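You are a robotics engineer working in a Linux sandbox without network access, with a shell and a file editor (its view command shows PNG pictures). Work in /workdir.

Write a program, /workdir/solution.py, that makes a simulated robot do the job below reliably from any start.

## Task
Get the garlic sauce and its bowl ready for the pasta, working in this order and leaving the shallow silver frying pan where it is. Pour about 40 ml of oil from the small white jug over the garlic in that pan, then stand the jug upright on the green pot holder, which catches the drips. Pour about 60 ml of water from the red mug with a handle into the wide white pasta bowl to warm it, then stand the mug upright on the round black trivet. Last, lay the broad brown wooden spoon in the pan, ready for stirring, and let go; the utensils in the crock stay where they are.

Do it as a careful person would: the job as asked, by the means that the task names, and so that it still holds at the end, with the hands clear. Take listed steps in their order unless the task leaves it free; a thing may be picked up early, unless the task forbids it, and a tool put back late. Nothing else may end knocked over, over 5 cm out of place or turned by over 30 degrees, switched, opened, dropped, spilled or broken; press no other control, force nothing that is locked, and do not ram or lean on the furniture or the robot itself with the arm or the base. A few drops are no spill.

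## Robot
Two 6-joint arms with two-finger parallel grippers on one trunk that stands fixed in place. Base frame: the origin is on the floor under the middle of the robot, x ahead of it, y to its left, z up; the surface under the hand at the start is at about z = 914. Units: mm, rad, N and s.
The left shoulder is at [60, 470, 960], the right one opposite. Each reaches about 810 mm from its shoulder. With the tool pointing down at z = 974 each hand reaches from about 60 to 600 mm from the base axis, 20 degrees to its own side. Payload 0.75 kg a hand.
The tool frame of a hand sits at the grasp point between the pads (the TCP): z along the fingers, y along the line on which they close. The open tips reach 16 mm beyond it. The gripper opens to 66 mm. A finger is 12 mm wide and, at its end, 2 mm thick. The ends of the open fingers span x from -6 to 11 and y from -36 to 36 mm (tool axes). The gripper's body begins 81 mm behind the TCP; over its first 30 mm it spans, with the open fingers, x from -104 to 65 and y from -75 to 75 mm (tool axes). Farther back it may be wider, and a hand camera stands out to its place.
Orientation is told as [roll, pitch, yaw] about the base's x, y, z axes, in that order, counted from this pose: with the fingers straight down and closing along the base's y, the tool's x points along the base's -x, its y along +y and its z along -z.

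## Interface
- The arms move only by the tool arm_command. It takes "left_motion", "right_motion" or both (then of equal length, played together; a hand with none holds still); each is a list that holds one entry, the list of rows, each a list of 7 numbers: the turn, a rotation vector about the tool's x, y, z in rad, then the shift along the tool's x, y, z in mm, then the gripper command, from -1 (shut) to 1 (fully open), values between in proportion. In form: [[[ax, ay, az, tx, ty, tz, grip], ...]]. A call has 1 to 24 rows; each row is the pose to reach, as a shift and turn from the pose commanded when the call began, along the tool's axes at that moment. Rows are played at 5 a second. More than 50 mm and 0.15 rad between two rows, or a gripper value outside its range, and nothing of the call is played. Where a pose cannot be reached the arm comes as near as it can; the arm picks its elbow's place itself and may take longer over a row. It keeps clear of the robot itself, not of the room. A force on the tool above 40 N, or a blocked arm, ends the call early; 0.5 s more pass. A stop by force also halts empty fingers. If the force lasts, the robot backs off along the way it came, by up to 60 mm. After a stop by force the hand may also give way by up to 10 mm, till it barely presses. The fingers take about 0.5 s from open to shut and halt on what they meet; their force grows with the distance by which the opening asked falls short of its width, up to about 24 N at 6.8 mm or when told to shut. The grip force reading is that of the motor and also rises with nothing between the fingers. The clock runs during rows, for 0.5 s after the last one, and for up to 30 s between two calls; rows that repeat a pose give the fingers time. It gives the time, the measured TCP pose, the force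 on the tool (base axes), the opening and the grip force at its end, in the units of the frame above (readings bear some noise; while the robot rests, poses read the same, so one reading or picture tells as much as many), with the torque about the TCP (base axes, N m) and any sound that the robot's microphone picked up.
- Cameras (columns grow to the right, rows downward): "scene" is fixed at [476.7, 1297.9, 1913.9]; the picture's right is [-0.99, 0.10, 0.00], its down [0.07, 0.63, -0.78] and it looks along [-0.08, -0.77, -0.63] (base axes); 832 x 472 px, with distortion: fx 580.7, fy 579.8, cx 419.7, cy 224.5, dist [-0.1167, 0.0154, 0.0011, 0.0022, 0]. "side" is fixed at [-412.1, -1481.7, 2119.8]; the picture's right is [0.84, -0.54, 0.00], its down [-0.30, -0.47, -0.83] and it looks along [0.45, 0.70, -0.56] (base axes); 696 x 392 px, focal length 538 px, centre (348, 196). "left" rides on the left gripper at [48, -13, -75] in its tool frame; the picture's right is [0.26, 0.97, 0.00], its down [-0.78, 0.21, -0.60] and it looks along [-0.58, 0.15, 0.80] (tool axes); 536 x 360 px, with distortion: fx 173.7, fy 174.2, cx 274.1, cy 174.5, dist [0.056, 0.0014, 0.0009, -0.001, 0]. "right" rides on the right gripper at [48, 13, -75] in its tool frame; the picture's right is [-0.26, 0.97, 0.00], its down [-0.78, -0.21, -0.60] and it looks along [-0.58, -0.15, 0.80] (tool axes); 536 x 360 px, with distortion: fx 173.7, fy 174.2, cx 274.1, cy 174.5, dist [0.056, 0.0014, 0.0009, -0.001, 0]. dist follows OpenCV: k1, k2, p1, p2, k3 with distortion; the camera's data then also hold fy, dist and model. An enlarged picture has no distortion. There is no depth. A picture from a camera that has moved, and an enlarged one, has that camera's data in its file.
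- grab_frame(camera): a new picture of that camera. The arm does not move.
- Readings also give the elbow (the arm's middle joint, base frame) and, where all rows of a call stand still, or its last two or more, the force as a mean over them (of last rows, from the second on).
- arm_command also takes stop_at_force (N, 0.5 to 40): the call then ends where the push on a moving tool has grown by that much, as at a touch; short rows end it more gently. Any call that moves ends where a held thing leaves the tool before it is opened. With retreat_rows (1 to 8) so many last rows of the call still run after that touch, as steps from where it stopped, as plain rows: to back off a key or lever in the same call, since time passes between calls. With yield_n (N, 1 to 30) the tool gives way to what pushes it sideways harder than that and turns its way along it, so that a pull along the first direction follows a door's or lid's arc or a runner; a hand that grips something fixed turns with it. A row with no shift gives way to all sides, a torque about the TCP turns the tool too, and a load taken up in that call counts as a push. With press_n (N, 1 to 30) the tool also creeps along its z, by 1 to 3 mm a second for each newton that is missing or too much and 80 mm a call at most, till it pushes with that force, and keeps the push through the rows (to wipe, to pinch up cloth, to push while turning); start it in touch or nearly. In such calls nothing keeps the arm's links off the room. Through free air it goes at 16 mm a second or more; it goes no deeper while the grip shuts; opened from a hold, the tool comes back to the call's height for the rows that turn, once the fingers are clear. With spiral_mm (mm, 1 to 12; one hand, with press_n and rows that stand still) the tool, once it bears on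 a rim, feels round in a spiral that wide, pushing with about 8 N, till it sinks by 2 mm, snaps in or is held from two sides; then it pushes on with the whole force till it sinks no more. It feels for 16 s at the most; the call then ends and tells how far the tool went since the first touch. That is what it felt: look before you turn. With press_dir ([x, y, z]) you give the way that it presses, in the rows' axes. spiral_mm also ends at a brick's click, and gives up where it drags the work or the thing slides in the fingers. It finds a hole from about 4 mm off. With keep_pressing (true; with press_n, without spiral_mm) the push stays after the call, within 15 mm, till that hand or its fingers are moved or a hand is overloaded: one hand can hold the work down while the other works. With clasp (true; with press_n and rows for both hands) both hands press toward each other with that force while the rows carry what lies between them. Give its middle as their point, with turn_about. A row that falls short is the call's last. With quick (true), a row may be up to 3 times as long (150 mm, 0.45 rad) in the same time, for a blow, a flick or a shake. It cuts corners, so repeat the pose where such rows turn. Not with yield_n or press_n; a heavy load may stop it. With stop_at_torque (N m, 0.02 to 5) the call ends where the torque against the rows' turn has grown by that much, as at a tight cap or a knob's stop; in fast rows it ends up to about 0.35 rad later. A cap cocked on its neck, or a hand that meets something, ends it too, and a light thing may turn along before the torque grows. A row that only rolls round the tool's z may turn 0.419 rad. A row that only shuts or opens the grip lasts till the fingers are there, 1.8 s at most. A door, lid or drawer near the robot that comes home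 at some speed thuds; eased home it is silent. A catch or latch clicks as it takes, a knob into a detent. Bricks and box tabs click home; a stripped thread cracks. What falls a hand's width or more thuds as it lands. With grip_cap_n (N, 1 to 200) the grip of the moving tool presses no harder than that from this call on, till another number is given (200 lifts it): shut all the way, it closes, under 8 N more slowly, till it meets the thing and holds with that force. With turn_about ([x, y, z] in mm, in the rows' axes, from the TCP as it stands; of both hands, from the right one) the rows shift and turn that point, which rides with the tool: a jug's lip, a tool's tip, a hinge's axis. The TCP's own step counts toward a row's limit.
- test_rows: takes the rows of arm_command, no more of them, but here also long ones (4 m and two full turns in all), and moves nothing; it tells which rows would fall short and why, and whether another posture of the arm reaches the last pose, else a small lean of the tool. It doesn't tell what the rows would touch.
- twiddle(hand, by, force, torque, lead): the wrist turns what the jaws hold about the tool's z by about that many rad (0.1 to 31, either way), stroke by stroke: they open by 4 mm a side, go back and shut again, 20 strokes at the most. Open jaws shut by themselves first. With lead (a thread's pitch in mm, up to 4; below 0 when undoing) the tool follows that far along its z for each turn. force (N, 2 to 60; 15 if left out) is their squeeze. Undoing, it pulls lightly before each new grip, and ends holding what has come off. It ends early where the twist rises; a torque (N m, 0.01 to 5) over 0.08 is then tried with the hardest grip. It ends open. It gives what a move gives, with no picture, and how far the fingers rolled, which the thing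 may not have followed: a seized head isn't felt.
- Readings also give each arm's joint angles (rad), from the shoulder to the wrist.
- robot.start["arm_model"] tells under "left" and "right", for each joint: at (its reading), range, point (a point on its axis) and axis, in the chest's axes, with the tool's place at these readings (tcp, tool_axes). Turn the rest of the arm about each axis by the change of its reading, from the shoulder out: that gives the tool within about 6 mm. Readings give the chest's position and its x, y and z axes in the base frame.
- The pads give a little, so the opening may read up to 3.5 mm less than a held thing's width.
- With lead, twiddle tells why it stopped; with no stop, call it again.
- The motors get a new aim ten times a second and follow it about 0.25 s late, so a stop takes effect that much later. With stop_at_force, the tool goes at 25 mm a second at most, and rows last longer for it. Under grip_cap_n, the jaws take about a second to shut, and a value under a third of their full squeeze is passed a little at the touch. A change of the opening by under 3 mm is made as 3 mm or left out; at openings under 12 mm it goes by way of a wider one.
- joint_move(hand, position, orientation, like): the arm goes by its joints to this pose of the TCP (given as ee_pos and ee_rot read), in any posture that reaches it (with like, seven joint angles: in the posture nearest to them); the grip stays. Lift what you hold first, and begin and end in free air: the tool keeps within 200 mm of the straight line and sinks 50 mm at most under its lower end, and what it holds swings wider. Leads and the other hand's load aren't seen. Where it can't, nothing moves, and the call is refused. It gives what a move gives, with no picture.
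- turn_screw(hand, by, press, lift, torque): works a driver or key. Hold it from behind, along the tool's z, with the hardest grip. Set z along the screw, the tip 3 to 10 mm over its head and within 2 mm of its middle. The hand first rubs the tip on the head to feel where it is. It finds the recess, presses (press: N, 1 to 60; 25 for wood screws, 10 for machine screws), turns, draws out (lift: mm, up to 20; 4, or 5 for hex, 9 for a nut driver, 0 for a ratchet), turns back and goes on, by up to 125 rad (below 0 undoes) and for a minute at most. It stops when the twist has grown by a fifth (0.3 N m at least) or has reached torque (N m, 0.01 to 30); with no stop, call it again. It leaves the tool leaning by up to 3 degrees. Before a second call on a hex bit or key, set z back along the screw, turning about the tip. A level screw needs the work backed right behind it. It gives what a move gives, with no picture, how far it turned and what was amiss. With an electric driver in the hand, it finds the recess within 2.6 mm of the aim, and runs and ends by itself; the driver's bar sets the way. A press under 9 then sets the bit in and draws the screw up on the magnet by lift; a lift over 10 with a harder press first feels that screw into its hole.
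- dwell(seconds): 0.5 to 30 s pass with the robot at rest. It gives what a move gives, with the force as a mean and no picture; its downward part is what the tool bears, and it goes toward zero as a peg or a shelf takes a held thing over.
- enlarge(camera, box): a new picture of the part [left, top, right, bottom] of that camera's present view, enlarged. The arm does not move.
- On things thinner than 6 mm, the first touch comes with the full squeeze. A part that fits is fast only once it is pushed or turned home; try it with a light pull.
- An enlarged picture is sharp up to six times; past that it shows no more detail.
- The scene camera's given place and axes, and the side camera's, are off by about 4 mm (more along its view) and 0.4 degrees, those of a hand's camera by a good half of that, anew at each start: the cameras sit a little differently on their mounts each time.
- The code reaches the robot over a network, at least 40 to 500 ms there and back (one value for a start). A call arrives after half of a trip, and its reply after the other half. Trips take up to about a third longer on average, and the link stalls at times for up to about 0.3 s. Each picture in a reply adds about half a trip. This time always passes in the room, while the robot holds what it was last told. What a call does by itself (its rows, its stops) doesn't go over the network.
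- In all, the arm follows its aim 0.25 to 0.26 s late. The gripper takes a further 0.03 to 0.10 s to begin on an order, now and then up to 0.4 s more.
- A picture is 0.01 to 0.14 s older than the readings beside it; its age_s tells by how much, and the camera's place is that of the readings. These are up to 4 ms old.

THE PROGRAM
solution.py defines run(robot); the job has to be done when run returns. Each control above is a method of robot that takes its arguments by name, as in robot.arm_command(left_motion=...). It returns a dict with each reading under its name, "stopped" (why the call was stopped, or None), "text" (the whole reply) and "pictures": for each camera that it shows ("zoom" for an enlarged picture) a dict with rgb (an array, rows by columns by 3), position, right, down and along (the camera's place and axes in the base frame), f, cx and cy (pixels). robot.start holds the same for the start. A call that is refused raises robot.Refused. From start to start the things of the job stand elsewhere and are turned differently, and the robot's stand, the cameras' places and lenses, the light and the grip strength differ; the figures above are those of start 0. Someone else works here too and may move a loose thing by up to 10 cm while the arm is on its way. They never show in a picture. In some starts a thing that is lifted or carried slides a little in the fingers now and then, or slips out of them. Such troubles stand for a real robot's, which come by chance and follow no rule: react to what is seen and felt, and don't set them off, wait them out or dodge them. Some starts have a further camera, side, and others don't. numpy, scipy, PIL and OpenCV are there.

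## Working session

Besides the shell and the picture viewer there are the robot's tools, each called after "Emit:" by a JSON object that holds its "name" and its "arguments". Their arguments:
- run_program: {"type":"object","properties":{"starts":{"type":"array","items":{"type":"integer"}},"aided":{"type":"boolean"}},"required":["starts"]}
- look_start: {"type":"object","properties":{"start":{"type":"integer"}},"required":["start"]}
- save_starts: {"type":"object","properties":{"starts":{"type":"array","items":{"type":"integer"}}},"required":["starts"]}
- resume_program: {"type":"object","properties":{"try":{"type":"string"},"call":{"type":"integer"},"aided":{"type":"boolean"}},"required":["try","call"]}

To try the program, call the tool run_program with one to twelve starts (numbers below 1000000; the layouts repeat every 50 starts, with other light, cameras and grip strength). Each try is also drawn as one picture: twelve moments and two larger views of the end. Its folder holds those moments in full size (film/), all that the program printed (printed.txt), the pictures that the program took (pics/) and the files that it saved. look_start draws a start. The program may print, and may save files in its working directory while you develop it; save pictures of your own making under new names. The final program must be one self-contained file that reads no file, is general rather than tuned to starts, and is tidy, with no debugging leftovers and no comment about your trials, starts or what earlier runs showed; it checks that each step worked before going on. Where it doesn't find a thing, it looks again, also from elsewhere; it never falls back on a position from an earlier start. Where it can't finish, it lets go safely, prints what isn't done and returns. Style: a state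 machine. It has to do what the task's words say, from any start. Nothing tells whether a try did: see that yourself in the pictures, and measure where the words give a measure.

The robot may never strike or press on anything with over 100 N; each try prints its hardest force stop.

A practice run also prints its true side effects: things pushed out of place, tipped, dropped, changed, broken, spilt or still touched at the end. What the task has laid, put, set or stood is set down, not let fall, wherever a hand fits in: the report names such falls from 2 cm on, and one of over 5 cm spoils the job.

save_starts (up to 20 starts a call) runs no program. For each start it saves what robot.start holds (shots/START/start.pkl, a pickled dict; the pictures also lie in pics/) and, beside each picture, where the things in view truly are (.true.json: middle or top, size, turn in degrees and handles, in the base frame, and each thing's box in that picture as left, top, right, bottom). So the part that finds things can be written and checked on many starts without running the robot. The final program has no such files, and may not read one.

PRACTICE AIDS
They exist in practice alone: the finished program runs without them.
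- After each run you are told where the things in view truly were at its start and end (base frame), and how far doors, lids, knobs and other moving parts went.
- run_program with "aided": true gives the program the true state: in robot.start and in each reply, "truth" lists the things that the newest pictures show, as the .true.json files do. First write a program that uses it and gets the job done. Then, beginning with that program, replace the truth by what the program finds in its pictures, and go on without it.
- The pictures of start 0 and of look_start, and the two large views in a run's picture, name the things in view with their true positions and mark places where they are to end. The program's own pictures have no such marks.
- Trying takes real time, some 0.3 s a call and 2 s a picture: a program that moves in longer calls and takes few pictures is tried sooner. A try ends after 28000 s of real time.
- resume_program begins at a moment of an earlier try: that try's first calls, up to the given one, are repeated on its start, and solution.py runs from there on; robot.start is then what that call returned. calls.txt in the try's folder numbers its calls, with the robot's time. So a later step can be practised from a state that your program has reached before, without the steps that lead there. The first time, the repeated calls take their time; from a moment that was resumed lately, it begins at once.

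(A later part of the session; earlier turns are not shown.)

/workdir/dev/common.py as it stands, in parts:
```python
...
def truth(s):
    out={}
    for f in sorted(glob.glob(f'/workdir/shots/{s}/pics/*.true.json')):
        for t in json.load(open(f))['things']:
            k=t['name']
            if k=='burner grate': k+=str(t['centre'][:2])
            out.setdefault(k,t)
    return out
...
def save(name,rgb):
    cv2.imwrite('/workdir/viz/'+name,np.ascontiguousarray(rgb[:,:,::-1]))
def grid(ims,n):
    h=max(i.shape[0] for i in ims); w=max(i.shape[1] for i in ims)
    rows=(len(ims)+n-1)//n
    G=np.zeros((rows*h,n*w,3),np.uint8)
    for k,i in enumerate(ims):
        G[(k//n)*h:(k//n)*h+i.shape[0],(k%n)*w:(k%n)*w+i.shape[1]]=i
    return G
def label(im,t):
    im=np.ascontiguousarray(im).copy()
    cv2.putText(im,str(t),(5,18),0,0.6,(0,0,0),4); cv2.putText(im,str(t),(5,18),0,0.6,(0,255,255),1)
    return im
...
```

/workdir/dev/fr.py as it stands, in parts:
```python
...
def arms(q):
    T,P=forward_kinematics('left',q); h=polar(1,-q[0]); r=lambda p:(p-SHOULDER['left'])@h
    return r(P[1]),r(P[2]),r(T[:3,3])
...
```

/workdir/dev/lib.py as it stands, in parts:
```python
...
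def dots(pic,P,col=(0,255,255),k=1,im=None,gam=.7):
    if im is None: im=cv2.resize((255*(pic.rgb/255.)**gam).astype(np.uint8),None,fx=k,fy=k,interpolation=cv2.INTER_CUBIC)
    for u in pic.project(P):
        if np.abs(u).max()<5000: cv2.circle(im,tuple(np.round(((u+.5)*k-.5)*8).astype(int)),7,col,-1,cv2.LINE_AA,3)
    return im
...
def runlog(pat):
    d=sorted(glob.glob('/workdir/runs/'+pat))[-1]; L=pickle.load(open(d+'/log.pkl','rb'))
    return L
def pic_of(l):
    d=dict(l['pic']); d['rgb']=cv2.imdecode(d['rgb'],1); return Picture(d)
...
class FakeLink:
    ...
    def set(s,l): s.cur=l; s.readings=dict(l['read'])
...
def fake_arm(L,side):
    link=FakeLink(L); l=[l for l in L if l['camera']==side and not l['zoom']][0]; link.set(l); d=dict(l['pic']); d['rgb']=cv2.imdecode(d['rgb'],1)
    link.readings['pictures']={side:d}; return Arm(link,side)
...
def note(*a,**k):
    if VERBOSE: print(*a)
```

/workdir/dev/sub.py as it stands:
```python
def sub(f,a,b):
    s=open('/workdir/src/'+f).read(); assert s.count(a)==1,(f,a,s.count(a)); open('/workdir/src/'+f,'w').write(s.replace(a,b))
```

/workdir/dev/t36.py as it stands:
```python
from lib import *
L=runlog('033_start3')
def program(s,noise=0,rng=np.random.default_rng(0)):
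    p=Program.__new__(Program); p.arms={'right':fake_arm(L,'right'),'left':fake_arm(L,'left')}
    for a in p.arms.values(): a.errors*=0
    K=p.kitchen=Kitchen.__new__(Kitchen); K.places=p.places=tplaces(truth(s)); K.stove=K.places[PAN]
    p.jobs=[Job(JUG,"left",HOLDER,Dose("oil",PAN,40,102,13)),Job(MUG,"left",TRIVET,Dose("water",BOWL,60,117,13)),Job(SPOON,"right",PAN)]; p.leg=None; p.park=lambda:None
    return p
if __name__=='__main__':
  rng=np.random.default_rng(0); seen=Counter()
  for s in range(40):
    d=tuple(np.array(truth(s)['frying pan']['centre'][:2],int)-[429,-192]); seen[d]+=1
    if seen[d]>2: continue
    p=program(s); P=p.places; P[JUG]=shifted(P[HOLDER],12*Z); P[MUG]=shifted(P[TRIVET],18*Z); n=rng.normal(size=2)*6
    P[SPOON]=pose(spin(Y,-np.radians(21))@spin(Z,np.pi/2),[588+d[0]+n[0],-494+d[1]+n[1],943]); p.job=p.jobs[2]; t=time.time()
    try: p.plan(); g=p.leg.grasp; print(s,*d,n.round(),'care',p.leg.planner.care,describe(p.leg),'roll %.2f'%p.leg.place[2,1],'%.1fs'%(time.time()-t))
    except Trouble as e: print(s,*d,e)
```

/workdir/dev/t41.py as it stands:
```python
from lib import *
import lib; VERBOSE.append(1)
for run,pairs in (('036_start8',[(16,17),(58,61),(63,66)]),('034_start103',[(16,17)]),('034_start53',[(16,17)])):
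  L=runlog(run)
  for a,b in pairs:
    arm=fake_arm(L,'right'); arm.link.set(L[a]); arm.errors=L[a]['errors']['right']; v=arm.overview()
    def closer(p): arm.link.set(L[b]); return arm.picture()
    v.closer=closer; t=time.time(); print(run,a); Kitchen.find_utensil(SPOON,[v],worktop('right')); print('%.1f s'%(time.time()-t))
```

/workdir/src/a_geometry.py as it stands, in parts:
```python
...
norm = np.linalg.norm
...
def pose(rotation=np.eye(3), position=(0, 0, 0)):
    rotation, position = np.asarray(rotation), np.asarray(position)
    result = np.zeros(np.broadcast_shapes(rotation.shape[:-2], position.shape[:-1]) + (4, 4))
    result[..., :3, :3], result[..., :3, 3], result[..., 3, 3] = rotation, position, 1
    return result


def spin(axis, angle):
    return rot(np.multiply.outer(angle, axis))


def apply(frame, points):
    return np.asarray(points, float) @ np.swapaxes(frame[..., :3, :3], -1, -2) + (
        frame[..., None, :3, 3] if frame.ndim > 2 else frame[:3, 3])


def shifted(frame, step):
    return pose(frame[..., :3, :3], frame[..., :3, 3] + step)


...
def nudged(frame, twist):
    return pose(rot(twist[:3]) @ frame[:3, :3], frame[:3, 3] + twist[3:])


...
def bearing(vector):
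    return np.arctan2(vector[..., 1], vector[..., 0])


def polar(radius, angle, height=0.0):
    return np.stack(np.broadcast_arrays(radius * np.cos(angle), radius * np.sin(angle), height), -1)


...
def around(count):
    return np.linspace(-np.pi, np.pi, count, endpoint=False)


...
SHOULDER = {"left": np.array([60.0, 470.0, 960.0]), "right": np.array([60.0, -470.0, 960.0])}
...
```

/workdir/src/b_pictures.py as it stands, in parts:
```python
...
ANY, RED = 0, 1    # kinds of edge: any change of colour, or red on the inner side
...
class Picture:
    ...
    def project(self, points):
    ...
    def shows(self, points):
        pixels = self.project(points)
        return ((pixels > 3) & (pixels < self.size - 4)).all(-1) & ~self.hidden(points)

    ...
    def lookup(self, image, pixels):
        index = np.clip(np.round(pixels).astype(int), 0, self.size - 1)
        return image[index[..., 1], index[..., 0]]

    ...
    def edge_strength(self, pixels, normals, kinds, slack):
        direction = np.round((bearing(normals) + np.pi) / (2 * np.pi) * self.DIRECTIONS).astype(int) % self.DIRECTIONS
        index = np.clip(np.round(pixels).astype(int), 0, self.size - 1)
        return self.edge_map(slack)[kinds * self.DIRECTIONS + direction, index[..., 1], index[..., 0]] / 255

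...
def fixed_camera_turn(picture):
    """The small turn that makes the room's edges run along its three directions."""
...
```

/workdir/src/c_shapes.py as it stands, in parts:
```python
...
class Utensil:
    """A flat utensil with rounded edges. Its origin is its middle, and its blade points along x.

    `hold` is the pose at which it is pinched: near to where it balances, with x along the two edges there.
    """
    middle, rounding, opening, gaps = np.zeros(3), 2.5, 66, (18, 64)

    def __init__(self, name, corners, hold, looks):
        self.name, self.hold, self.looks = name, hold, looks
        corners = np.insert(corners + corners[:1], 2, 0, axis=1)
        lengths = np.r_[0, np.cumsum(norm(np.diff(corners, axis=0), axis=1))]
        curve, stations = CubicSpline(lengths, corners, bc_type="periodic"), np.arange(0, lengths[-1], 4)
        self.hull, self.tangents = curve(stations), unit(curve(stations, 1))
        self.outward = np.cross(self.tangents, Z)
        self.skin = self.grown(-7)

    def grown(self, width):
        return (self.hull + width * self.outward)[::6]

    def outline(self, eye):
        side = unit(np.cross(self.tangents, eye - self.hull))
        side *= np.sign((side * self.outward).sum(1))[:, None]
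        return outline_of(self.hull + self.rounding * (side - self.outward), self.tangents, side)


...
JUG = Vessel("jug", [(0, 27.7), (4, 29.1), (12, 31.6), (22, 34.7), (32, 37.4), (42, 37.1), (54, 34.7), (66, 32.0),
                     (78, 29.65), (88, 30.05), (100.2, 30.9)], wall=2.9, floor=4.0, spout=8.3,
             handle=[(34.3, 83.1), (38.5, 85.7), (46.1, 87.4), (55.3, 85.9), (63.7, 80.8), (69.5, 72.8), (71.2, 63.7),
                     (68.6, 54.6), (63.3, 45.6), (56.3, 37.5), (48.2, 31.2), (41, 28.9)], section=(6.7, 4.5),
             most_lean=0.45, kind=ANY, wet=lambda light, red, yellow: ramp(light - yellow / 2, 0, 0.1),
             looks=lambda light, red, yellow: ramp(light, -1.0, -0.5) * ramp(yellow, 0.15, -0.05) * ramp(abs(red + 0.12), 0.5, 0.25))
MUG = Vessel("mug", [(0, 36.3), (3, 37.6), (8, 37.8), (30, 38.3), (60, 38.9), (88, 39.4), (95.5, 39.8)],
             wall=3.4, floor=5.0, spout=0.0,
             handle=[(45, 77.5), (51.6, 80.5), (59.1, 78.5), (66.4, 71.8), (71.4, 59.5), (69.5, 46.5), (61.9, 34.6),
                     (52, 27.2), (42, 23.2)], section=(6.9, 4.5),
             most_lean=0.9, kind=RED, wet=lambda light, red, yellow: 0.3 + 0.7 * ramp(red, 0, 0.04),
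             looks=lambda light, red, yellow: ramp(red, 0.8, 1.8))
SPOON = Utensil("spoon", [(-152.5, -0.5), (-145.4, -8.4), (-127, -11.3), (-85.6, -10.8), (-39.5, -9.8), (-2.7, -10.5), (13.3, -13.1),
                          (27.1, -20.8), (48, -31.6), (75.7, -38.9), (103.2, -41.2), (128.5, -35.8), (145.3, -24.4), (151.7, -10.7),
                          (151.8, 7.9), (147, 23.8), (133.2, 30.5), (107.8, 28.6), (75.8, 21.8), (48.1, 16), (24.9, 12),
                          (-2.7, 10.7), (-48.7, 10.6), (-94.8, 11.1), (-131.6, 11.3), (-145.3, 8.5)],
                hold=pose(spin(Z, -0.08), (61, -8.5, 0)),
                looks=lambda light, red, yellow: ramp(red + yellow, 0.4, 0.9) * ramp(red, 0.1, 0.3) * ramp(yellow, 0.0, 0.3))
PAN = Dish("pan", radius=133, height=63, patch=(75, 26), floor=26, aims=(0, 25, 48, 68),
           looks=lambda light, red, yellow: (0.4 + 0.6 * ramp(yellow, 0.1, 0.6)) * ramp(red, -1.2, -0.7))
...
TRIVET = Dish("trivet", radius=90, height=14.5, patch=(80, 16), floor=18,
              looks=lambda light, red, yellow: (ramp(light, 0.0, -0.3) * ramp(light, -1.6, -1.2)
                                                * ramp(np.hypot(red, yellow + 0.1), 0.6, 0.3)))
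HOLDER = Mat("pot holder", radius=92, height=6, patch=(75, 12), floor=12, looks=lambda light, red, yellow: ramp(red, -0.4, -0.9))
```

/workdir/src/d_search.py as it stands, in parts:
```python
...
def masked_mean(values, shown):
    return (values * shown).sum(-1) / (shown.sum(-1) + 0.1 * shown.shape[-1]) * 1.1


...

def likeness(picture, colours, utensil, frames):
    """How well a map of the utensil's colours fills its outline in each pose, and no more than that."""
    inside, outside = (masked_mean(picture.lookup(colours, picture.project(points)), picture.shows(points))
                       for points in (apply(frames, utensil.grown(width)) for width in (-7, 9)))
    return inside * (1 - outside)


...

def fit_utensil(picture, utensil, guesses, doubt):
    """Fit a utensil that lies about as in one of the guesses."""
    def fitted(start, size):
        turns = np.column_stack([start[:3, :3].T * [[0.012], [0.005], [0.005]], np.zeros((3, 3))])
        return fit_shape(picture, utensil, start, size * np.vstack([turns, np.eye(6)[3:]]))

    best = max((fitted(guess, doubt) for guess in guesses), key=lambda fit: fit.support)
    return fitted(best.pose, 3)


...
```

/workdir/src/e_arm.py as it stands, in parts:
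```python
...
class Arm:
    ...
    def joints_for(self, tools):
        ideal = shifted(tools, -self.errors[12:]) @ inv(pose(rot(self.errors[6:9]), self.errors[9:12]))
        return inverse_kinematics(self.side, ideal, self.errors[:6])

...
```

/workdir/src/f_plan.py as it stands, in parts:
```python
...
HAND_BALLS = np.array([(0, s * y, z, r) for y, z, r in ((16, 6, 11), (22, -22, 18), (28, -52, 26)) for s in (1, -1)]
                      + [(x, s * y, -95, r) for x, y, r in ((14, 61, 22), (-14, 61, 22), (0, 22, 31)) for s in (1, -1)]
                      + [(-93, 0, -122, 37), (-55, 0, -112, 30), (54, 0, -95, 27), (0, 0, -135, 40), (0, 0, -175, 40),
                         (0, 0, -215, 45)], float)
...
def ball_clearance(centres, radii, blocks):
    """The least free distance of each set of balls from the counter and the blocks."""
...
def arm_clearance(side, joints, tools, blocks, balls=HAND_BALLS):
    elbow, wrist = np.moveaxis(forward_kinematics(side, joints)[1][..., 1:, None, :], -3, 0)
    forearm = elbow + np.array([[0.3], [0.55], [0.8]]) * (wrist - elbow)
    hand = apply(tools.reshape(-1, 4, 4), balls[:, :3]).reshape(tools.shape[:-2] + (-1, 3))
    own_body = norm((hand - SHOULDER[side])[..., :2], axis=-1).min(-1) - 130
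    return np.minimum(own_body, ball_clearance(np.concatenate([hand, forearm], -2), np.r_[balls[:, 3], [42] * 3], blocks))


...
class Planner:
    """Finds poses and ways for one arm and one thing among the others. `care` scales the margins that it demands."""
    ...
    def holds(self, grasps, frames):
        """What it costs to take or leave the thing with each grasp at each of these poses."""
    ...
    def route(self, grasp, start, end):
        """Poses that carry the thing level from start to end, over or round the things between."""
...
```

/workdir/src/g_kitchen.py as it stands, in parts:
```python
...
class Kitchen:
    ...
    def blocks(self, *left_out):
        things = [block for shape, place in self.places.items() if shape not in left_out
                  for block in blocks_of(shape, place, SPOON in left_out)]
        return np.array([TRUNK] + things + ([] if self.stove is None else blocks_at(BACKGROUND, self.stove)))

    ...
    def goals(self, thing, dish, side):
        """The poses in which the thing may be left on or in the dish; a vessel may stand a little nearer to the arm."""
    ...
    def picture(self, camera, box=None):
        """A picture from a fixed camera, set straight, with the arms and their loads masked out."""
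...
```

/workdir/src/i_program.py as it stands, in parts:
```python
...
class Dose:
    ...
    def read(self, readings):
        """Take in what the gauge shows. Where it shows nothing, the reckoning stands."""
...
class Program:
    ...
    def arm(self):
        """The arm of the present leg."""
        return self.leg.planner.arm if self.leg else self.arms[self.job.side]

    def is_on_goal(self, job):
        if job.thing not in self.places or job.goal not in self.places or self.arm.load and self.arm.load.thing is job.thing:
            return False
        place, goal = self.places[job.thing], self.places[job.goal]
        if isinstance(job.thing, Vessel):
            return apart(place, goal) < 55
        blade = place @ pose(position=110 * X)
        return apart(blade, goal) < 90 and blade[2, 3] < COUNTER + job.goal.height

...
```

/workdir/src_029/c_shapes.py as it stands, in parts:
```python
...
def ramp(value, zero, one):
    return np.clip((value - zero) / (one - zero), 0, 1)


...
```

```bash
cd /workdir/dev; export OMP_NUM_THREADS=1; python3 - <<'E'
from sub import sub
sub('c_shapes.py',"looks=lambda light, red, yellow: ramp(red + yellow, 0.4, 0.9) * ramp(red, 0.1, 0.3) * ramp(yellow, 0.0, 0.3))",
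"looks=lambda light, red, yellow: ramp(red + yellow, 0.25, 0.6) * ramp(red, -0.2, 0.05) * ramp(light, -0.55, -0.25))")
E
python3 t41.py; cat t42.py
```

```text
036_start8 16
examine spoon [ 500.91 -176.31  939.  ] 0.0 0.6867612883198273 [ 500.91 -176.31  939.  ] [0. 0. 1.]
examine spoon [ 755.43 -201.68  956.9 ] 0.21977124183006536 0.5421479731993413 [ 755.09 -203.18  957.41] [-0.04 -0.16  0.99]
examine spoon [ 626.19 -256.97  939.  ] 0.34199346405228753 0.4474112782464431 [ 630.36 -234.68  934.55] [-0.38  0.08  0.92]
examine spoon [ 615.43 -632.88  956.9 ] 0.42460926399545323 0.26789797234559215 [ 609.5  -632.36  947.97] [ 0.09 -0.45  0.89]
6.1 s
036_start8 58
examine spoon [457.43 -71.53 956.9 ] 0.26688253282964564 0.4422119293269161 [435.25 -92.38 960.11] [-0.18  0.36  0.92]
examine spoon [523.8   41.46 956.9 ] 0.45225916453537934 0.861994400186168 [517.35  38.43 950.44] [-0.01  0.25 -0.97]
3.6 s
036_start8 63
examine spoon [474.28  49.85 956.9 ] 0.0 0.6958202882804017 [474.28  49.85 956.9 ] [-0.02 -0.18  0.98]
examine spoon [ 781.36 -195.52  939.  ] 0.0 0.6375326496870516 [ 781.36 -195.52  939.  ] [0. 0. 1.]
examine spoon [ 557.37 -159.24  956.9 ] 0.0 0.60225152663946 [ 557.37 -159.24  956.9 ] [-0.14  0.12  0.98]
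examine spoon [ 305.55 -620.35  956.9 ] 0.457843137254902 0.0 [ 310.62 -589.86  937.85] [ 0.1  -0.41  0.91]
4.4 s
034_start103 16
examine spoon [356.57 -97.86 956.9 ] 0.0 0.7160177181470225 [356.57 -97.86 956.9 ] [ 0.15 -0.09  0.98]
examine spoon [ 558.54 -315.28  939.  ] 0.27257587966693525 0.43899377662828554 [ 547.43 -296.96  937.44] [ 0.36  0.14 -0.92]
examine spoon [517.88 -31.98 956.9 ] 0.0 0.6422036990298625 [517.88 -31.98 956.9 ] [-0.16 -0.07  0.98]
examine spoon [ 441.55 -104.55  939.  ] 0.0 0.5440954831556709 [ 441.55 -104.55  939.  ] [0. 0. 1.]
4.7 s
034_start53 16
examine spoon [ 565.1  -306.89  939.  ] 0.2371988795518207 0.3751161656454089 [ 555.07 -286.84  937.52] [ 0.38  0.12 -0.92]
examine spoon [416.92 -41.11 956.9 ] 0.0 0.637907143972899 [416.92 -41.11 956.9 ] [ 0.03 -0.18  0.98]
examine spoon [ 585.72 -655.85  956.9 ] 0.42628676470588234 0.18858508968957055 [ 580.88 -650.9   946.99] [-0.26 -0.18 -0.95]
examine spoon [385.81  31.03 939.  ] 0.0 0.5416941084970325 [385.81  31.03 939.  ] [0. 0. 1.]
4.8 s
from lib import *
ims=[]
for run,a in (('036_start8',16),('036_start8',63),('034_start103',16),('034_start53',16)):
    L=runlog(run); arm=fake_arm(L,'right'); arm.link.set(L[a]); arm.errors=L[a]['errors']['right']; v=arm.overview()
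    ref=counter_colour(v); C=v.colour-ref; m=SPOON.looks(*np.moveaxis(C,-1,0))
    T=[t for t in L[a]['truth'] if t['name']=='wooden spoon'][0]; F=pose(spin(Z,np.radians(T['yaw']+180)),T['centre'])
    print(run,ref,[v.lookup(C,v.project(apply(F,[x,-3,0]))).round(2).tolist() for x in (-60,50,100,130)],'floor',C[15,100],C[10,268])
    ims+=[v.rgb[:250],np.dstack([255*m]*3).astype(np.uint8)[:250]]
save('a.png',grid([ims[i] for i in (0,2,4,1,3,5)],3))
```

```bash
cd /workdir/dev; export OMP_NUM_THREADS=1; python3 t36.py
```

```text
0 -50 -50 [ 1. -1.] care 1 right axis [-0.44 -0.05 -0.9 ] cam 136 place [ 462.12 -213.82  970.1 ] yaw 120 roll 0.00 0.9s
1 -50 0 [4. 1.] care 1 right axis [-0.43  0.03 -0.9 ] cam 136 place [ 462.12 -163.82  982.07] yaw 120 roll -0.49 0.8s
2 150 -50 [-3.  2.] care -0.5 right axis [-0.02 -0.2  -0.98] cam 106 place [ 627.   -223.23  982.07] yaw 90 roll -0.49 2.9s
3 0 0 [8. 6.] care 0.5 right axis [-0.44 -0.05 -0.9 ] cam 136 place [477.   -32.77 970.1 ] yaw -90 roll 0.00 1.6s
4 0 50 [-4. -8.] care 1 right axis [-0.3  -0.07 -0.95] cam 127 place [512.12   7.82 983.67] yaw -120 roll 0.49 0.9s
5 0 0 [-4.  0.] care 1 right axis [-0.43  0.03 -0.9 ] cam 136 place [ 512.12 -163.82  982.07] yaw 120 roll -0.49 1.1s
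8 0 50 [-14.  -1.] care 1 right axis [-0.29  0.02 -0.96] cam 127 place [ 512.12 -113.82  982.07] yaw 120 roll -0.49 1.0s
9 -50 50 [-7. -4.] care 1 right axis [-0.43  0.03 -0.9 ] cam 136 place [ 462.12 -113.82  982.07] yaw 120 roll -0.49 1.1s
10 -50 0 [-3. -2.] care 1 right axis [-0.3  -0.07 -0.95] cam 127 place [427.   -32.77 970.1 ] yaw -90 roll 0.00 0.9s
12 50 50 [2. 6.] care 1 right axis [-0.45 -0.14 -0.88] cam 137 place [562.12   7.82 983.67] yaw -120 roll 0.49 1.5s
16 -50 -50 [-1.  8.] care 1 right axis [-0.29  0.02 -0.96] cam 43 place [ 462.12 -213.82  970.1 ] yaw 120 roll 0.00 0.9s
21 50 50 [-4.  2.] care 1 right axis [-0.3  -0.07 -0.95] cam 127 place [ 562.12 -113.82  982.07] yaw 120 roll -0.49 1.6s
24 50 -150 [5. 1.] care 1 right axis [-0.44 -0.05 -0.9 ] cam 136 place [ 562.12 -313.82  970.1 ] yaw 120 roll 0.00 0.9s
25 0 -100 [-4. -6.] care 1 right axis [-0.3  -0.07 -0.95] cam 127 place [ 512.12 -263.82  970.1 ] yaw 120 roll 0.00 0.8s
30 100 -100 [-3.  1.] care 1 right axis [-0.3  -0.07 -0.95] cam 127 place [ 612.12 -142.18  983.67] yaw -120 roll 0.49 0.7s
31 -50 50 [-6. -1.] care 1 right axis [-0.43  0.03 -0.9 ] cam 136 place [ 462.12 -113.82  982.07] yaw 120 roll -0.49 1.1s
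39 50 0 [-1.  3.] care 1 right axis [-0.29  0.02 -0.96] cam 43 place [ 562.12 -163.82  982.07] yaw 120 roll -0.49 0.6s
```

```bash
cd /workdir/dev; export OMP_NUM_THREADS=1; python3 t42.py
```

```text
036_start8 [4.61 0.44 0.62] [[0.2199999988079071, 0.33000001311302185, 0.6600000262260437], [0.6000000238418579, 0.12999999523162842, 0.550000011920929], [0.27000001072883606, 0.75, 1.1100000143051147], [-0.029999999329447746, 1.0099999904632568, 1.2400000095367432]] floor [-0.76  0.53  0.6 ] [-0.49  0.51  0.57]
036_start8 [4.5  0.45 0.59] [[-1.399999976158142, 0.2199999988079071, 0.07999999821186066], [0.5600000023841858, 0.4399999976158142, 0.9599999785423279], [0.25, 0.800000011920929, 1.2999999523162842], [-0.029999999329447746, 1.059999942779541, 1.309999942779541]] floor [ 1.06 -0.45 -0.42] [-0.19  0.08  0.05]
034_start103 [4.72 0.43 0.58] [[0.30000001192092896, 0.30000001192092896, 0.6299999952316284], [0.5299999713897705, 0.1899999976158142, 0.7400000095367432], [0.20999999344348907, 0.8500000238418579, 1.1399999856948853], [-0.12999999523162842, 1.059999942779541, 1.1799999475479126]] floor [-0.75  0.46  0.45] [ 0.56 -0.07 -0.25]
034_start53 [4.74 0.51 0.7 ] [[0.4099999964237213, 0.029999999329447746, 0.38999998569488525], [0.44999998807907104, 0.15000000596046448, 0.5400000214576721], [0.10000000149011612, 0.7699999809265137, 1.1699999570846558], [-0.25, 1.0299999713897705, 1.2400000095367432]] floor [-0.78  0.47  0.61] [ 0.79 -0.42 -0.5 ]
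```

View /workdir/viz/a.png

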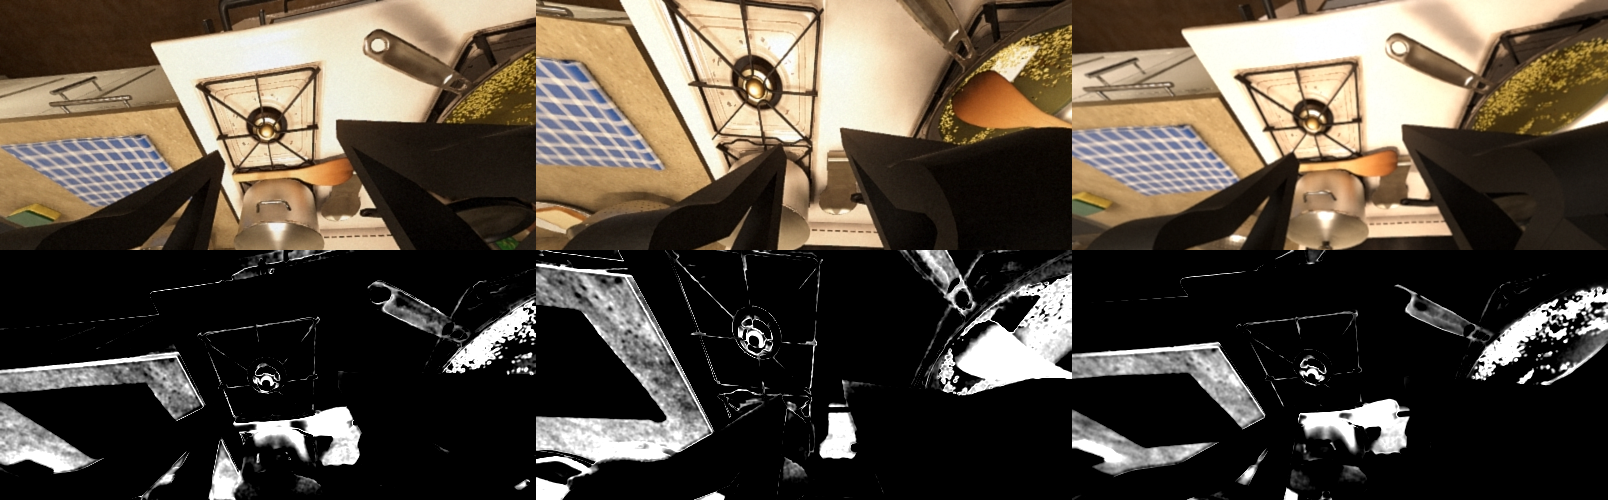

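```bash
cd /workdir/dev; export OMP_NUM_THREADS=1; python3 - <<'E'
from sub import sub
sub('c_shapes.py',"looks=lambda light, red, yellow: ramp(red + yellow, 0.25, 0.6) * ramp(red, -0.2, 0.05) * ramp(light, -0.55, -0.25))",
"looks=lambda light, red, yellow: ramp(red, 0.25, 0.55) * ramp(yellow, 0.45, 0.85) * ramp(light, -0.9, -0.5))")
sub('c_shapes.py','''    `hold` is the pose at which it is pinched: near to where it balances, with x along the two edges there.
''','''    `hold` is the pose at which it is pinched: near to where it balances, with x along the two edges there.
    `looks` rates the colours of its blade from 0 to 1.
''')
sub('c_shapes.py','''    middle, rounding, opening, gaps = np.zeros(3), 2.5, 66, (18, 64)
''','''    middle, blade, rounding, opening, gaps = np.zeros(3), 110 * X, 2.5, 66, (18, 64)
''')
s=open('/workdir/src/d_search.py').read()
a=s.index('def likeness'); b=s.index('def fit_utensil')
s=s[:a]+'''def blade_match(picture, colours, utensil, frames):
    """How well a map of the blade's colours fills the blade in each pose, and no more than that."""
    inside, outside = (masked_mean(picture.lookup(colours, picture.project(points)), picture.shows(points))
                       for points in (apply(frames, ring[ring[:, 0] > 80]) for ring in map(utensil.grown, (-10, 12))))
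    return inside * (1 - outside)


def likely_lies(picture, colours, utensil, spots):
    """The best few poses of a utensil with its blade over one of the spots, level or with its handle propped up."""
    def score(frames):
        points = apply(frames, utensil.hull[::2])
        pixels = picture.project(points)
        along = picture.project(apply(frames, (utensil.hull + utensil.tangents)[::2])) - pixels
        edges = picture.edge_strength(pixels, along[..., ::-1] * [1, -1], ANY, 2)
        return blade_match(picture, colours, utensil, frames) * masked_mean(edges, picture.shows(points))

    spots = spots[picture.shows(spots) & (picture.lookup(colours, picture.project(spots)) > 0.4)]
    if not len(spots):
        return []
    turns = (spin(Z, around(120))[:, None] @ spin(Y, [0, 0.18])).reshape(-1, 1, 3, 3)
    frames, found = pose(turns, spots) @ pose(position=-utensil.blade), []
    scores = np.array([score(row) for row in frames])
    while len(found) < 4 and scores.max() > 0.08:
        turn, spot = np.unravel_index(scores.argmax(), scores.shape)
        found.append(frames[turn, spot])
        note("lie", scores.max())
        scores[(turns[:, 0, :, 0] @ turns[turn, 0, :, 0] > 0.97)[:, None] & (norm(spots - spots[spot], axis=1) < 50)] = 0
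    return found


'''+s[b:]
open('/workdir/src/d_search.py','w').write(s)
s=open('/workdir/src/g_kitchen.py').read().replace('likeness(','blade_match(')
open('/workdir/src/g_kitchen.py','w').write(s)
sub('i_program.py',"pose(position=110 * X)","pose(position=job.thing.blade)")
E
python3 t41.py
```

```text
036_start8 16
lie 0.5119904464667513
lie 0.5036935513080127
lie 0.3224024366826783
lie 0.31906952496711427
examine spoon [ 584.24 -433.85  939.  ] 0.651477492405413 0.8702370623747508 [ 576.24 -439.31  942.89] [-0.39  0.04  0.92]
2.6 s
036_start8 58
lie 0.3696936337030924
lie 0.33945643407641246
lie 0.2596006561110617
lie 0.2291337175158522
examine spoon [ 437.26 -172.49  939.  ] 0.20444177671068428 0.0 [ 411.7  -128.68  920.75] [ 0.31 -0.15 -0.94]
examine spoon [516.01  38.54 958.69] 0.4361197110423116 0.868421052631579 [503.08  17.75 956.93] [ 0.11  0.18 -0.98]
3.0 s
036_start8 63
lie 0.2578639555042162
lie 0.2564031520766187
lie 0.25290747476672687
lie 0.24090415593744235
examine spoon [ 415.89 -141.72  958.69] 0.0 0.9482758620689656 [ 415.89 -141.72  958.69] [0.09 0.16 0.98]
examine spoon [380.97 -51.22 958.69] 0.0 0.903664767684668 [380.97 -51.22 958.69] [ 0.17 -0.06  0.98]
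examine spoon [391.58  -3.57 958.69] 0.0 0.9674844680688321 [391.58  -3.57 958.69] [ 0.12 -0.13  0.98]
examine spoon [533.61   3.55 958.69] 0.0 0.9509562101119605 [533.61   3.55 958.69] [-0.11 -0.14  0.98]
1.2 s
034_start103 16
lie 0.5077483853514315
lie 0.3842484025877185
lie 0.2696109316077807
lie 0.24395326434700015
examine spoon [ 584.24 -499.85  939.  ] 0.6398464280817222 0.991508960723877 [ 583.43 -492.17  938.65] [-0.39  0.05  0.92]
2.7 s
034_start53 16
lie 0.4363171393473178
lie 0.3724667919557111
lie 0.30872211544145367
lie 0.2621289864839861
examine spoon [ 584. -494.  939.] 0.6585473626070145 0.9625087976455688 [ 584.07 -495.21  939.14] [-0.39  0.01  0.92]
2.6 s
```

```bash
cd /workdir/dev; export OMP_NUM_THREADS=1; cat > t43.py <<'E'
from t36 import *
s=int(sys.argv[1]); care=float(sys.argv[2])
d=tuple(np.array(truth(s)['frying pan']['centre'][:2],int)-[429,-192])
p=program(s); P=p.places; P[JUG]=shifted(P[HOLDER],12*Z); P[MUG]=shifted(P[TRIVET],18*Z)
F0=P[SPOON]=pose(spin(Y,-np.radians(21))@spin(Z,np.pi/2),[588+d[0],-494+d[1],943]); K=p.kitchen; arm=p.arms['right']
B=K.blocks(SPOON); goals=K.goals(SPOON,PAN,'right'); G=goals.frames[(goals.frames[:,2,2]>0)&(goals.costs<.1)]
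pl=Planner(arm,SPOON,B,care); pin=arm.pinches(SPOON); h=pl.holds(pin.grasps,np.concatenate([F0[None],G]))
print(np.degrees(bearing(G[:,:3,0])).round())
for k in np.argsort(pin.costs+h[:,0])[:10]:
    if h[k,0]<np.inf: print(k,'cost %.2f'%pin.costs[k],'axis',pin.grasps[k][:3,2],'camx %.0f'%np.sign(pin.grasps[k][0,0]),h[k].round(1))
k=np.argmin(pin.costs+h[:,0]); g=pin.grasps[k]
for F in G:
    T=F@g; j,sl=arm.joints_for(T); cl=[ball_clearance(apply(T,b[None,:3]),b[3],B) for b in HAND_BALLS[6:]]
    print('%4.0f'%np.degrees(bearing(F[:3,0])),j,'%.2f clear %.0f ball %d'%(sl,min(cl),6+np.argmin(cl)),'%.0f'%arm_clearance('right',j,T,B,HAND_BALLS[6:]), pl.route(g,F0,F) is not None)
E
python3 t43.py 5 1
```

```text
[-120. -105.  -90.  -75.  -60.  -45.  -30.  -15.    0.   15.   30.   45.   90.  105.  120.]
55 cost 0.45 axis [-0.43  0.03 -0.9 ] camx 1 [0.9 inf inf inf inf inf inf inf inf inf inf inf inf inf inf inf]
69 cost 1.55 axis [-0.44 -0.05 -0.9 ] camx 1 [0.4 inf inf inf inf inf inf inf inf inf inf inf inf inf inf inf]
19 cost 1.40 axis [-0.3  -0.07 -0.95] camx -1 [1.3 inf inf inf inf inf inf inf inf inf inf inf inf inf inf inf]
62 cost 1.55 axis [-0.43  0.12 -0.9 ] camx 1 [1.4 inf inf inf inf inf inf inf inf inf inf inf inf inf inf inf]
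83 cost 4.25 axis [-0.45 -0.14 -0.88] camx 1 [ 0. inf inf inf inf inf inf inf inf inf inf inf inf inf inf inf]
33 cost 4.10 axis [-0.31 -0.17 -0.94] camx -1 [0.7 inf inf inf inf inf inf inf inf inf inf inf inf inf inf inf]
82 cost 4.10 axis [-0.31 -0.17 -0.94] camx 1 [0.9 inf inf inf inf inf inf inf inf inf inf inf inf inf inf inf]
34 cost 4.25 axis [-0.45 -0.14 -0.88] camx -1 [1.4 inf inf inf inf inf inf inf inf inf inf inf inf inf inf inf]
95 cost 9.85 axis [-0.17 -0.31 -0.94] camx 1 [0.9 inf inf inf inf inf inf inf inf inf inf inf inf inf inf 0.5]
46 cost 9.85 axis [-0.17 -0.31 -0.94] camx -1 [1.  inf inf inf inf inf inf inf inf inf inf inf inf inf inf 0.6]
-120 [ 0.68  0.36  1.51  0.28  0.69 -0.45] 0.59 clear 1 ball 14 1 False
-105 [ 0.62  0.4   1.45  0.49  0.83 -0.86] 0.73 clear -5 ball 14 -5 False
 -90 [ 0.57  0.46  1.35  0.59  1.01 -1.15] 0.76 clear 7 ball 14 7 False
 -75 [ 0.54  0.55  1.21  0.62  1.22 -1.38] 0.68 clear 9 ball 6 9 False
 -60 [ 0.53  0.66  1.01  0.63  1.45 -1.56] 0.56 clear 5 ball 6 5 False
 -45 [ 0.53  0.81  0.75  0.61  1.7  -1.7 ] 0.42 clear 3 ball 7 3 False
 -30 [ 0.54  1.09  0.2   0.64  2.06 -1.75] -0.12 clear 3 ball 7 3 False
 -15 [ 0.56  1.1   0.2   0.58  2.18 -1.98] -0.29 clear -7 ball 14 -7 False
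   0 [ 0.59  1.11  0.2   0.49  2.29 -2.23] -0.43 clear -14 ball 14 -14 False
  15 [ 0.63  1.12  0.2   0.35  2.37 -2.51] -0.55 clear -15 ball 14 -15 False
  30 [ 0.67  1.12  0.2   0.18  2.43 -2.82] -0.63 clear -10 ball 14 -10 False
  45 [ 0.71  1.12  0.2  -0.02  2.44  3.14] -0.66 clear -8 ball 6 -8 False
  90 [ 0.83  1.12  0.2  -0.5   2.27  2.25] -0.51 clear 8 ball 6 8 False
 105 [ 0.87  1.11  0.2  -0.59  2.17  2.  ] -0.38 clear 16 ball 14 16 False
 120 [ 0.89  1.1   0.2  -0.64  2.04  1.78] -0.22 clear 18 ball 14 18 False
```

```bash
cd /workdir/dev; export OMP_NUM_THREADS=1; python3 t43.py 5 0.5 | head -11; python3 t43.py 5 0;  python3 t43.py 2 0
```

```text
[-120. -105.  -90.  -75.  -60.  -45.  -30.  -15.    0.   15.   30.   45.   90.  105.  120.]
55 cost 0.45 axis [-0.43  0.03 -0.9 ] camx 1 [0.6 inf inf inf inf inf inf inf inf inf inf inf inf inf inf inf]
69 cost 1.55 axis [-0.44 -0.05 -0.9 ] camx 1 [0.1 inf inf 1.3 inf inf inf inf inf inf inf inf inf inf inf inf]
19 cost 1.40 axis [-0.3  -0.07 -0.95] camx -1 [ 1. inf inf inf inf inf inf inf inf inf inf inf inf inf inf inf]
62 cost 1.55 axis [-0.43  0.12 -0.9 ] camx 1 [1.1 inf inf inf inf inf inf inf inf inf inf inf inf inf inf inf]
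68 cost 1.40 axis [-0.3  -0.07 -0.95] camx 1 [1.3 inf inf 0.6 inf inf inf inf inf inf inf inf inf inf inf inf]
83 cost 4.25 axis [-0.45 -0.14 -0.88] camx 1 [ 0. inf inf inf inf inf inf inf inf inf inf inf inf inf inf inf]
33 cost 4.10 axis [-0.31 -0.17 -0.94] camx -1 [0.4 inf inf inf inf inf inf inf inf inf inf inf inf inf inf inf]
82 cost 4.10 axis [-0.31 -0.17 -0.94] camx 1 [0.6 inf inf inf inf inf inf inf inf inf inf inf inf inf inf inf]
81 cost 3.95 axis [-0.16 -0.18 -0.97] camx 1 [1.4 0.9 1.1 inf inf inf inf inf inf inf inf inf inf inf inf inf]
34 cost 4.25 axis [-0.45 -0.14 -0.88] camx -1 [1.1 inf inf inf inf inf inf inf inf inf inf inf inf inf inf inf]
[-120. -105.  -90.  -75.  -60.  -45.  -30.  -15.    0.   15.   30.   45.   90.  105.  120.]
55 cost 0.45 axis [-0.43  0.03 -0.9 ] camx 1 [0.3 inf inf inf 1.4 inf inf inf inf inf inf inf inf inf inf inf]
5 cost 0.30 axis [-0.29  0.02 -0.96] camx -1 [1.2 inf inf inf 0.5 1.2 inf inf inf inf inf inf inf inf inf inf]
69 cost 1.55 axis [-0.44 -0.05 -0.9 ] camx 1 [ 0. inf inf  1. inf inf inf inf inf inf inf inf inf inf inf inf]
54 cost 0.30 axis [-0.29  0.02 -0.96] camx 1 [1.4 1.4 inf 1.  0.2 0.9 inf inf inf inf inf inf inf inf inf inf]
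19 cost 1.40 axis [-0.3  -0.07 -0.95] camx -1 [0.7 inf inf inf inf inf inf inf inf inf inf inf inf inf inf inf]
62 cost 1.55 axis [-0.43  0.12 -0.9 ] camx 1 [0.8 inf inf inf inf inf inf inf inf inf inf inf inf inf inf inf]
68 cost 1.40 axis [-0.3  -0.07 -0.95] camx 1 [1.  inf inf 0.3 1.4 inf inf inf inf inf inf inf inf inf inf inf]
20 cost 1.55 axis [-0.44 -0.05 -0.9 ] camx -1 [1.3 inf inf inf inf inf inf inf inf inf inf inf inf inf inf inf]
33 cost 4.10 axis [-0.31 -0.17 -0.94] camx -1 [0.1 inf inf 1.4 inf inf inf inf inf inf inf inf inf inf inf inf]
83 cost 4.25 axis [-0.45 -0.14 -0.88] camx 1 [0.  inf inf 1.2 inf inf inf inf inf inf inf inf inf inf inf inf]
-120 [ 0.68  0.36  1.51  0.28  0.69 -0.45] 0.59 clear 1 ball 14 1 False
-105 [ 0.62  0.4   1.45  0.49  0.83 -0.86] 0.73 clear -5 ball 14 -5 False
 -90 [ 0.57  0.46  1.35  0.59  1.01 -1.15] 0.76 clear 7 ball 14 7 False
 -75 [ 0.54  0.55  1.21  0.62  1.22 -1.38] 0.68 clear 9 ball 6 9 True
 -60 [ 0.53  0.66  1.01  0.63  1.45 -1.56] 0.56 clear 5 ball 6 5 False
 -45 [ 0.53  0.81  0.75  0.61  1.7  -1.7 ] 0.42 clear 3 ball 7 3 False
 -30 [ 0.54  1.09  0.2   0.64  2.06 -1.75] -0.12 clear 3 ball 7 3 False
 -15 [ 0.56  1.1   0.2   0.58  2.18 -1.98] -0.29 clear -7 ball 14 -7 False
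   0 [ 0.59  1.11  0.2   0.49  2.29 -2.23] -0.43 clear -14 ball 14 -14 False
  15 [ 0.63  1.12  0.2   0.35  2.37 -2.51] -0.55 clear -15 ball 14 -15 False
  30 [ 0.67  1.12  0.2   0.18  2.43 -2.82] -0.63 clear -10 ball 14 -10 False
  45 [ 0.71  1.12  0.2  -0.02  2.44  3.14] -0.66 clear -8 ball 6 -8 False
  90 [ 0.83  1.12  0.2  -0.5   2.27  2.25] -0.51 clear 8 ball 6 8 False
 105 [ 0.87  1.11  0.2  -0.59  2.17  2.  ] -0.38 clear 16 ball 14 16 False
 120 [ 0.89  1.1   0.2  -0.64  2.04  1.78] -0.22 clear 18 ball 14 18 False
[-120. -105.  -90.  -75.  -60.  -45.  -30.  -15.    0.   15.   30.   45.   90.  105.  120.]
95 cost 9.85 axis [-0.17 -0.31 -0.94] camx 1 [0.4 inf inf inf inf inf inf inf inf inf inf inf inf inf inf inf]
46 cost 9.85 axis [-0.17 -0.31 -0.94] camx -1 [0.5 inf inf inf inf inf inf inf inf inf inf inf inf inf inf inf]
94 cost 9.70 axis [-0.03 -0.32 -0.95] camx 1 [0.7 inf inf inf inf inf inf inf inf inf inf inf inf inf inf inf]
96 cost 10.00 axis [-0.32 -0.28 -0.9 ] camx 1 [0.8 inf inf inf inf inf inf inf inf inf inf inf inf inf inf inf]
47 cost 10.00 axis [-0.32 -0.28 -0.9 ] camx -1 [0.9 inf inf inf inf inf inf inf inf inf inf inf inf inf inf inf]
45 cost 9.70 axis [-0.03 -0.32 -0.95] camx -1 [1.3 inf inf inf inf inf inf inf inf inf inf inf inf inf inf inf]
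-120 [ 0.39  1.09  0.2   0.47  1.75 -0.47] -0.48 clear 15 ball 9 15 False
-105 [ 0.39  1.1   0.2   0.49  1.86 -0.7 ] -0.63 clear 4 ball 9 4 False
 -90 [ 0.4   1.11  0.2   0.48  1.97 -0.94] -0.77 clear -1 ball 9 -1 False
 -75 [ 0.41  1.11  0.2   0.44  2.07 -1.18] -0.91 clear -4 ball 7 -4 False
 -60 [ 0.43  1.12  0.2   0.37  2.16 -1.43] -1.02 clear -4 ball 7 -4 False
 -45 [ 0.46  1.12  0.2   0.27  2.23 -1.7 ] -1.11 clear 1 ball 7 1 False
 -30 [ 0.48  1.12  0.2   0.15  2.27 -1.99] -1.16 clear 6 ball 14 6 False
 -15 [ 0.51  1.13  0.2   0.02  2.29 -2.28] -1.18 clear 3 ball 14 3 False
   0 [ 0.54  1.12  0.2  -0.12  2.28 -2.58] -1.16 clear 5 ball 14 5 False
  15 [ 0.57  1.12  0.2  -0.25  2.24 -2.87] -1.10 clear 12 ball 14 12 False
  30 [ 0.59  1.12  0.2  -0.35  2.17  3.13] -1.01 clear 23 ball 14 23 False
  45 [ 0.61  1.11  0.2  -0.43  2.09  2.88] -0.90 clear 33 ball 6 33 False
  90 [ 0.63  1.09  0.2  -0.48  1.77  2.16] -0.47 clear 36 ball 7 36 False
 105 [ 0.62  1.08  0.2  -0.43  1.67  1.92] -0.34 clear 36 ball 7 36 False
 120 [ 0.6   1.07  0.2  -0.36  1.57  1.67] -0.22 clear 37 ball 7 37 False
```

```bash
cd /workdir/dev; export OMP_NUM_THREADS=1; cat common.py | head -40; python3 - <<'E'
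from lib import *
for s in (3,5,2,8):
    T=truth(s); print(s,T['frying pan']['centre'])
    for n,t in T.items():
        c=np.array(t['centre'])-[*T['frying pan']['centre'][:2],0]-[48,89,0]
        if s==3 or 'pot' in n or 'pan' in n: print('  ',n,c.round(),t.get('size'),t.get('yaw'),t.get('foot_top_z'))
E
```

```text
import pickle, json, glob, os, numpy as np, cv2
def load(s):
    return pickle.load(open(f'/workdir/shots/{s}/start.pkl','rb'))
def truth(s):
    out={}
    for f in sorted(glob.glob(f'/workdir/shots/{s}/pics/*.true.json')):
        for t in json.load(open(f))['things']:
            k=t['name']
            if k=='burner grate': k+=str(t['centre'][:2])
            out.setdefault(k,t)
    return out
def starts():
    return sorted(int(os.path.basename(p)) for p in glob.glob('/workdir/shots/*'))
def save(name,rgb):
    cv2.imwrite('/workdir/viz/'+name,np.ascontiguousarray(rgb[:,:,::-1]))
def grid(ims,n):
    h=max(i.shape[0] for i in ims); w=max(i.shape[1] for i in ims)
    rows=(len(ims)+n-1)//n
    G=np.zeros((rows*h,n*w,3),np.uint8)
    for k,i in enumerate(ims):
        G[(k//n)*h:(k//n)*h+i.shape[0],(k%n)*w:(k%n)*w+i.shape[1]]=i
    return G
def label(im,t):
    im=np.ascontiguousarray(im).copy()
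    cv2.putText(im,str(t),(5,18),0,0.6,(0,0,0),4); cv2.putText(im,str(t),(5,18),0,0.6,(0,255,255),1)
    return im
def rd(p): return cv2.imread(p)[:,:,::-1].copy()
def rpic(p):
    d=json.load(open(p[:-4]+'.json')); d={k:(np.array(v) if isinstance(v,list) else v) for k,v in d.items()}; d['rgb']=rd(p); return d
def lastrun(k=-1): return sorted(glob.glob('/workdir/runs/*'))[k]
def rlog(k=-1):
    p=lastrun(k) if k<0 else glob.glob(f'/workdir/runs/{k:03d}_*')[0]
    return pickle.load(open(glob.glob(p+'/**/log.pkl',recursive=True)[0],'rb'))
def dlog(d): return pickle.load(open(glob.glob('/workdir/runs/'+d+'/log.pkl')[0],'rb'))
COL=[(220,0,0),(0,150,0),(0,0,255),(200,120,0),(160,0,200),(0,170,170),(90,90,90),(255,100,150),(100,60,0),(0,0,0)]
def plot(pts,w=480,h=330,title=''):
    """pts: (x,y,colour index,marker: o filled, c hollow, + cross)"""
    im=np.full((h,w,3),255,np.uint8); P=np.array([p[:2] for p in pts],float); lo,hi=P.min(0),P.max(0); pad=(hi-lo)*.08+1e-6; lo=lo-pad; hi=hi+pad
    f=lambda x,y:(int(35+(x-lo[0])/(hi[0]-lo[0])*(w-40)),int(h-20-(y-lo[1])/(hi[1]-lo[1])*(h-25)))
    for a in (0,1):
3 [429.0, -192.0, 978.0]
   milk jug [-120.  260.  964.] [115.0, 75.0, 100.0] -165.0 [914.0, 1014.0]
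   frying pan [-48. -89. 978.] [468.0, 265.0, 88.0] -118.0 [934.0, 1022.0]
   pot holder [-67. 433. 920.] [182.0, 201.0, 12.0] -90.0 [914.0, 926.0]
   mug [ 58. 283. 961.] [116.0, 78.0, 95.0] -178.0 [914.0, 1009.0]
   pasta bowl [-69. 711. 936.] [230.0, 226.0, 45.0] -95.0 [914.0, 959.0]
   trivet [133. 433. 923.] [180.0, 180.0, 18.0] -90.0 [914.0, 932.0]
   wooden spoon [ 111. -391.  943.] [305.0, 72.0, 10.0] -90.0 [922.0, 963.0]
   burner grate[472.0, -538.0] [  -5. -435.  922.] [223.0, 230.0, 24.0] -90.0 [910.0, 934.0]
   front right burner knob [-174. -416.  838.] None None None
   back right burner knob [-174. -516.  838.] None None None
   oven knob [-174. -214.  838.] None None None
   stock pot lid [ 222. -435. 1094.] [220.0, 220.0, 59.0] 0.0 [1064.0, 1124.0]
   back left burner knob [-174.   88.  838.] None None None
   stock pot [ 222. -435. 1003.] [278.0, 218.0, 137.0] 0.0 [934.0, 1071.0]
5 [429.0, -192.0, 978.0]
   frying pan [-48. -89. 978.] [468.0, 265.0, 88.0] -118.0 [934.0, 1022.0]
   pot holder [-67. 433. 920.] [182.0, 201.0, 12.0] -90.0 [914.0, 926.0]
   stock pot lid [ 222. -435. 1094.] [220.0, 220.0, 59.0] 0.0 [1064.0, 1124.0]
   stock pot [ 222. -435. 1003.] [278.0, 218.0, 137.0] 0.0 [934.0, 1071.0]
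2 [579.0, -242.0, 978.0]
   frying pan [-48. -89. 978.] [468.0, 265.0, 88.0] -118.0 [934.0, 1022.0]
   pot holder [-67. 433. 920.] [182.0, 201.0, 12.0] -90.0 [914.0, 926.0]
8 [429.0, -142.0, 978.0]
   frying pan [-48. -89. 978.] [468.0, 265.0, 88.0] -118.0 [934.0, 1022.0]
   pot holder [-87. 437. 920.] [182.0, 201.0, 12.0] 88.0 [914.0, 926.0]
   stock pot lid [ 222. -435. 1094.] [220.0, 220.0, 59.0] 0.0 [1064.0, 1124.0]
   stock pot [ 222. -435. 1003.] [278.0, 218.0, 137.0] 0.0 [934.0, 1071.0]
```

View /workdir/shots/3/pics/000_side.png

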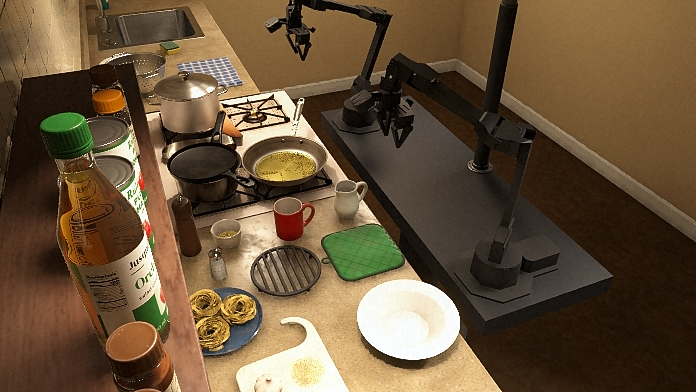

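```bash
cd /workdir/dev; export OMP_NUM_THREADS=1; cat > t44.py <<'E'
from lib import *
L=runlog('036_start8'); pan=np.array([477,-53,0.])
ims=[]
def circ(x,y,r,z): return pan+[x,y,0]+polar(r,around(90),z)
C=eval(sys.argv[1])
for i,l in enumerate(L[:17]):
    if l['zoom']: continue
    if l['camera'] in SHOULDER:
        arm=fake_arm(L,l['camera']); arm.link.set(l); arm.errors=L[16]['errors'][l['camera']]; p=arm.picture()
    else:
        p=pic_of(l); p.pose=nudged(p.pose,np.r_[fixed_camera_turn(p),0,0,0])
    c=pan+[222,0,1000]
    if not p.shows(c): continue
    u=p.project(c); R=int(190*p.focal[0]/norm(p.eye-c)); k=260/R
    im=None
    for cc,col in zip(C,((0,255,255),(255,0,255),(255,255,0),(0,255,0))): im=dots(p,circ(*cc),col,k=k,im=im,gam=.5)
    im=cv2.copyMakeBorder(im,300,300,300,300,0); x,y=(u*k+300).astype(int); ims.append(label(im[y-260:y+260,x-260:x+260],'%d %s'%(i,l['camera'])))
save('a.png',grid(ims[:6],3)); print(len(ims))
E
python3 t44.py "[(222,55,118,1065),(222,-80,118,1065),(0,0,133,977)]"
```

```text
8
```

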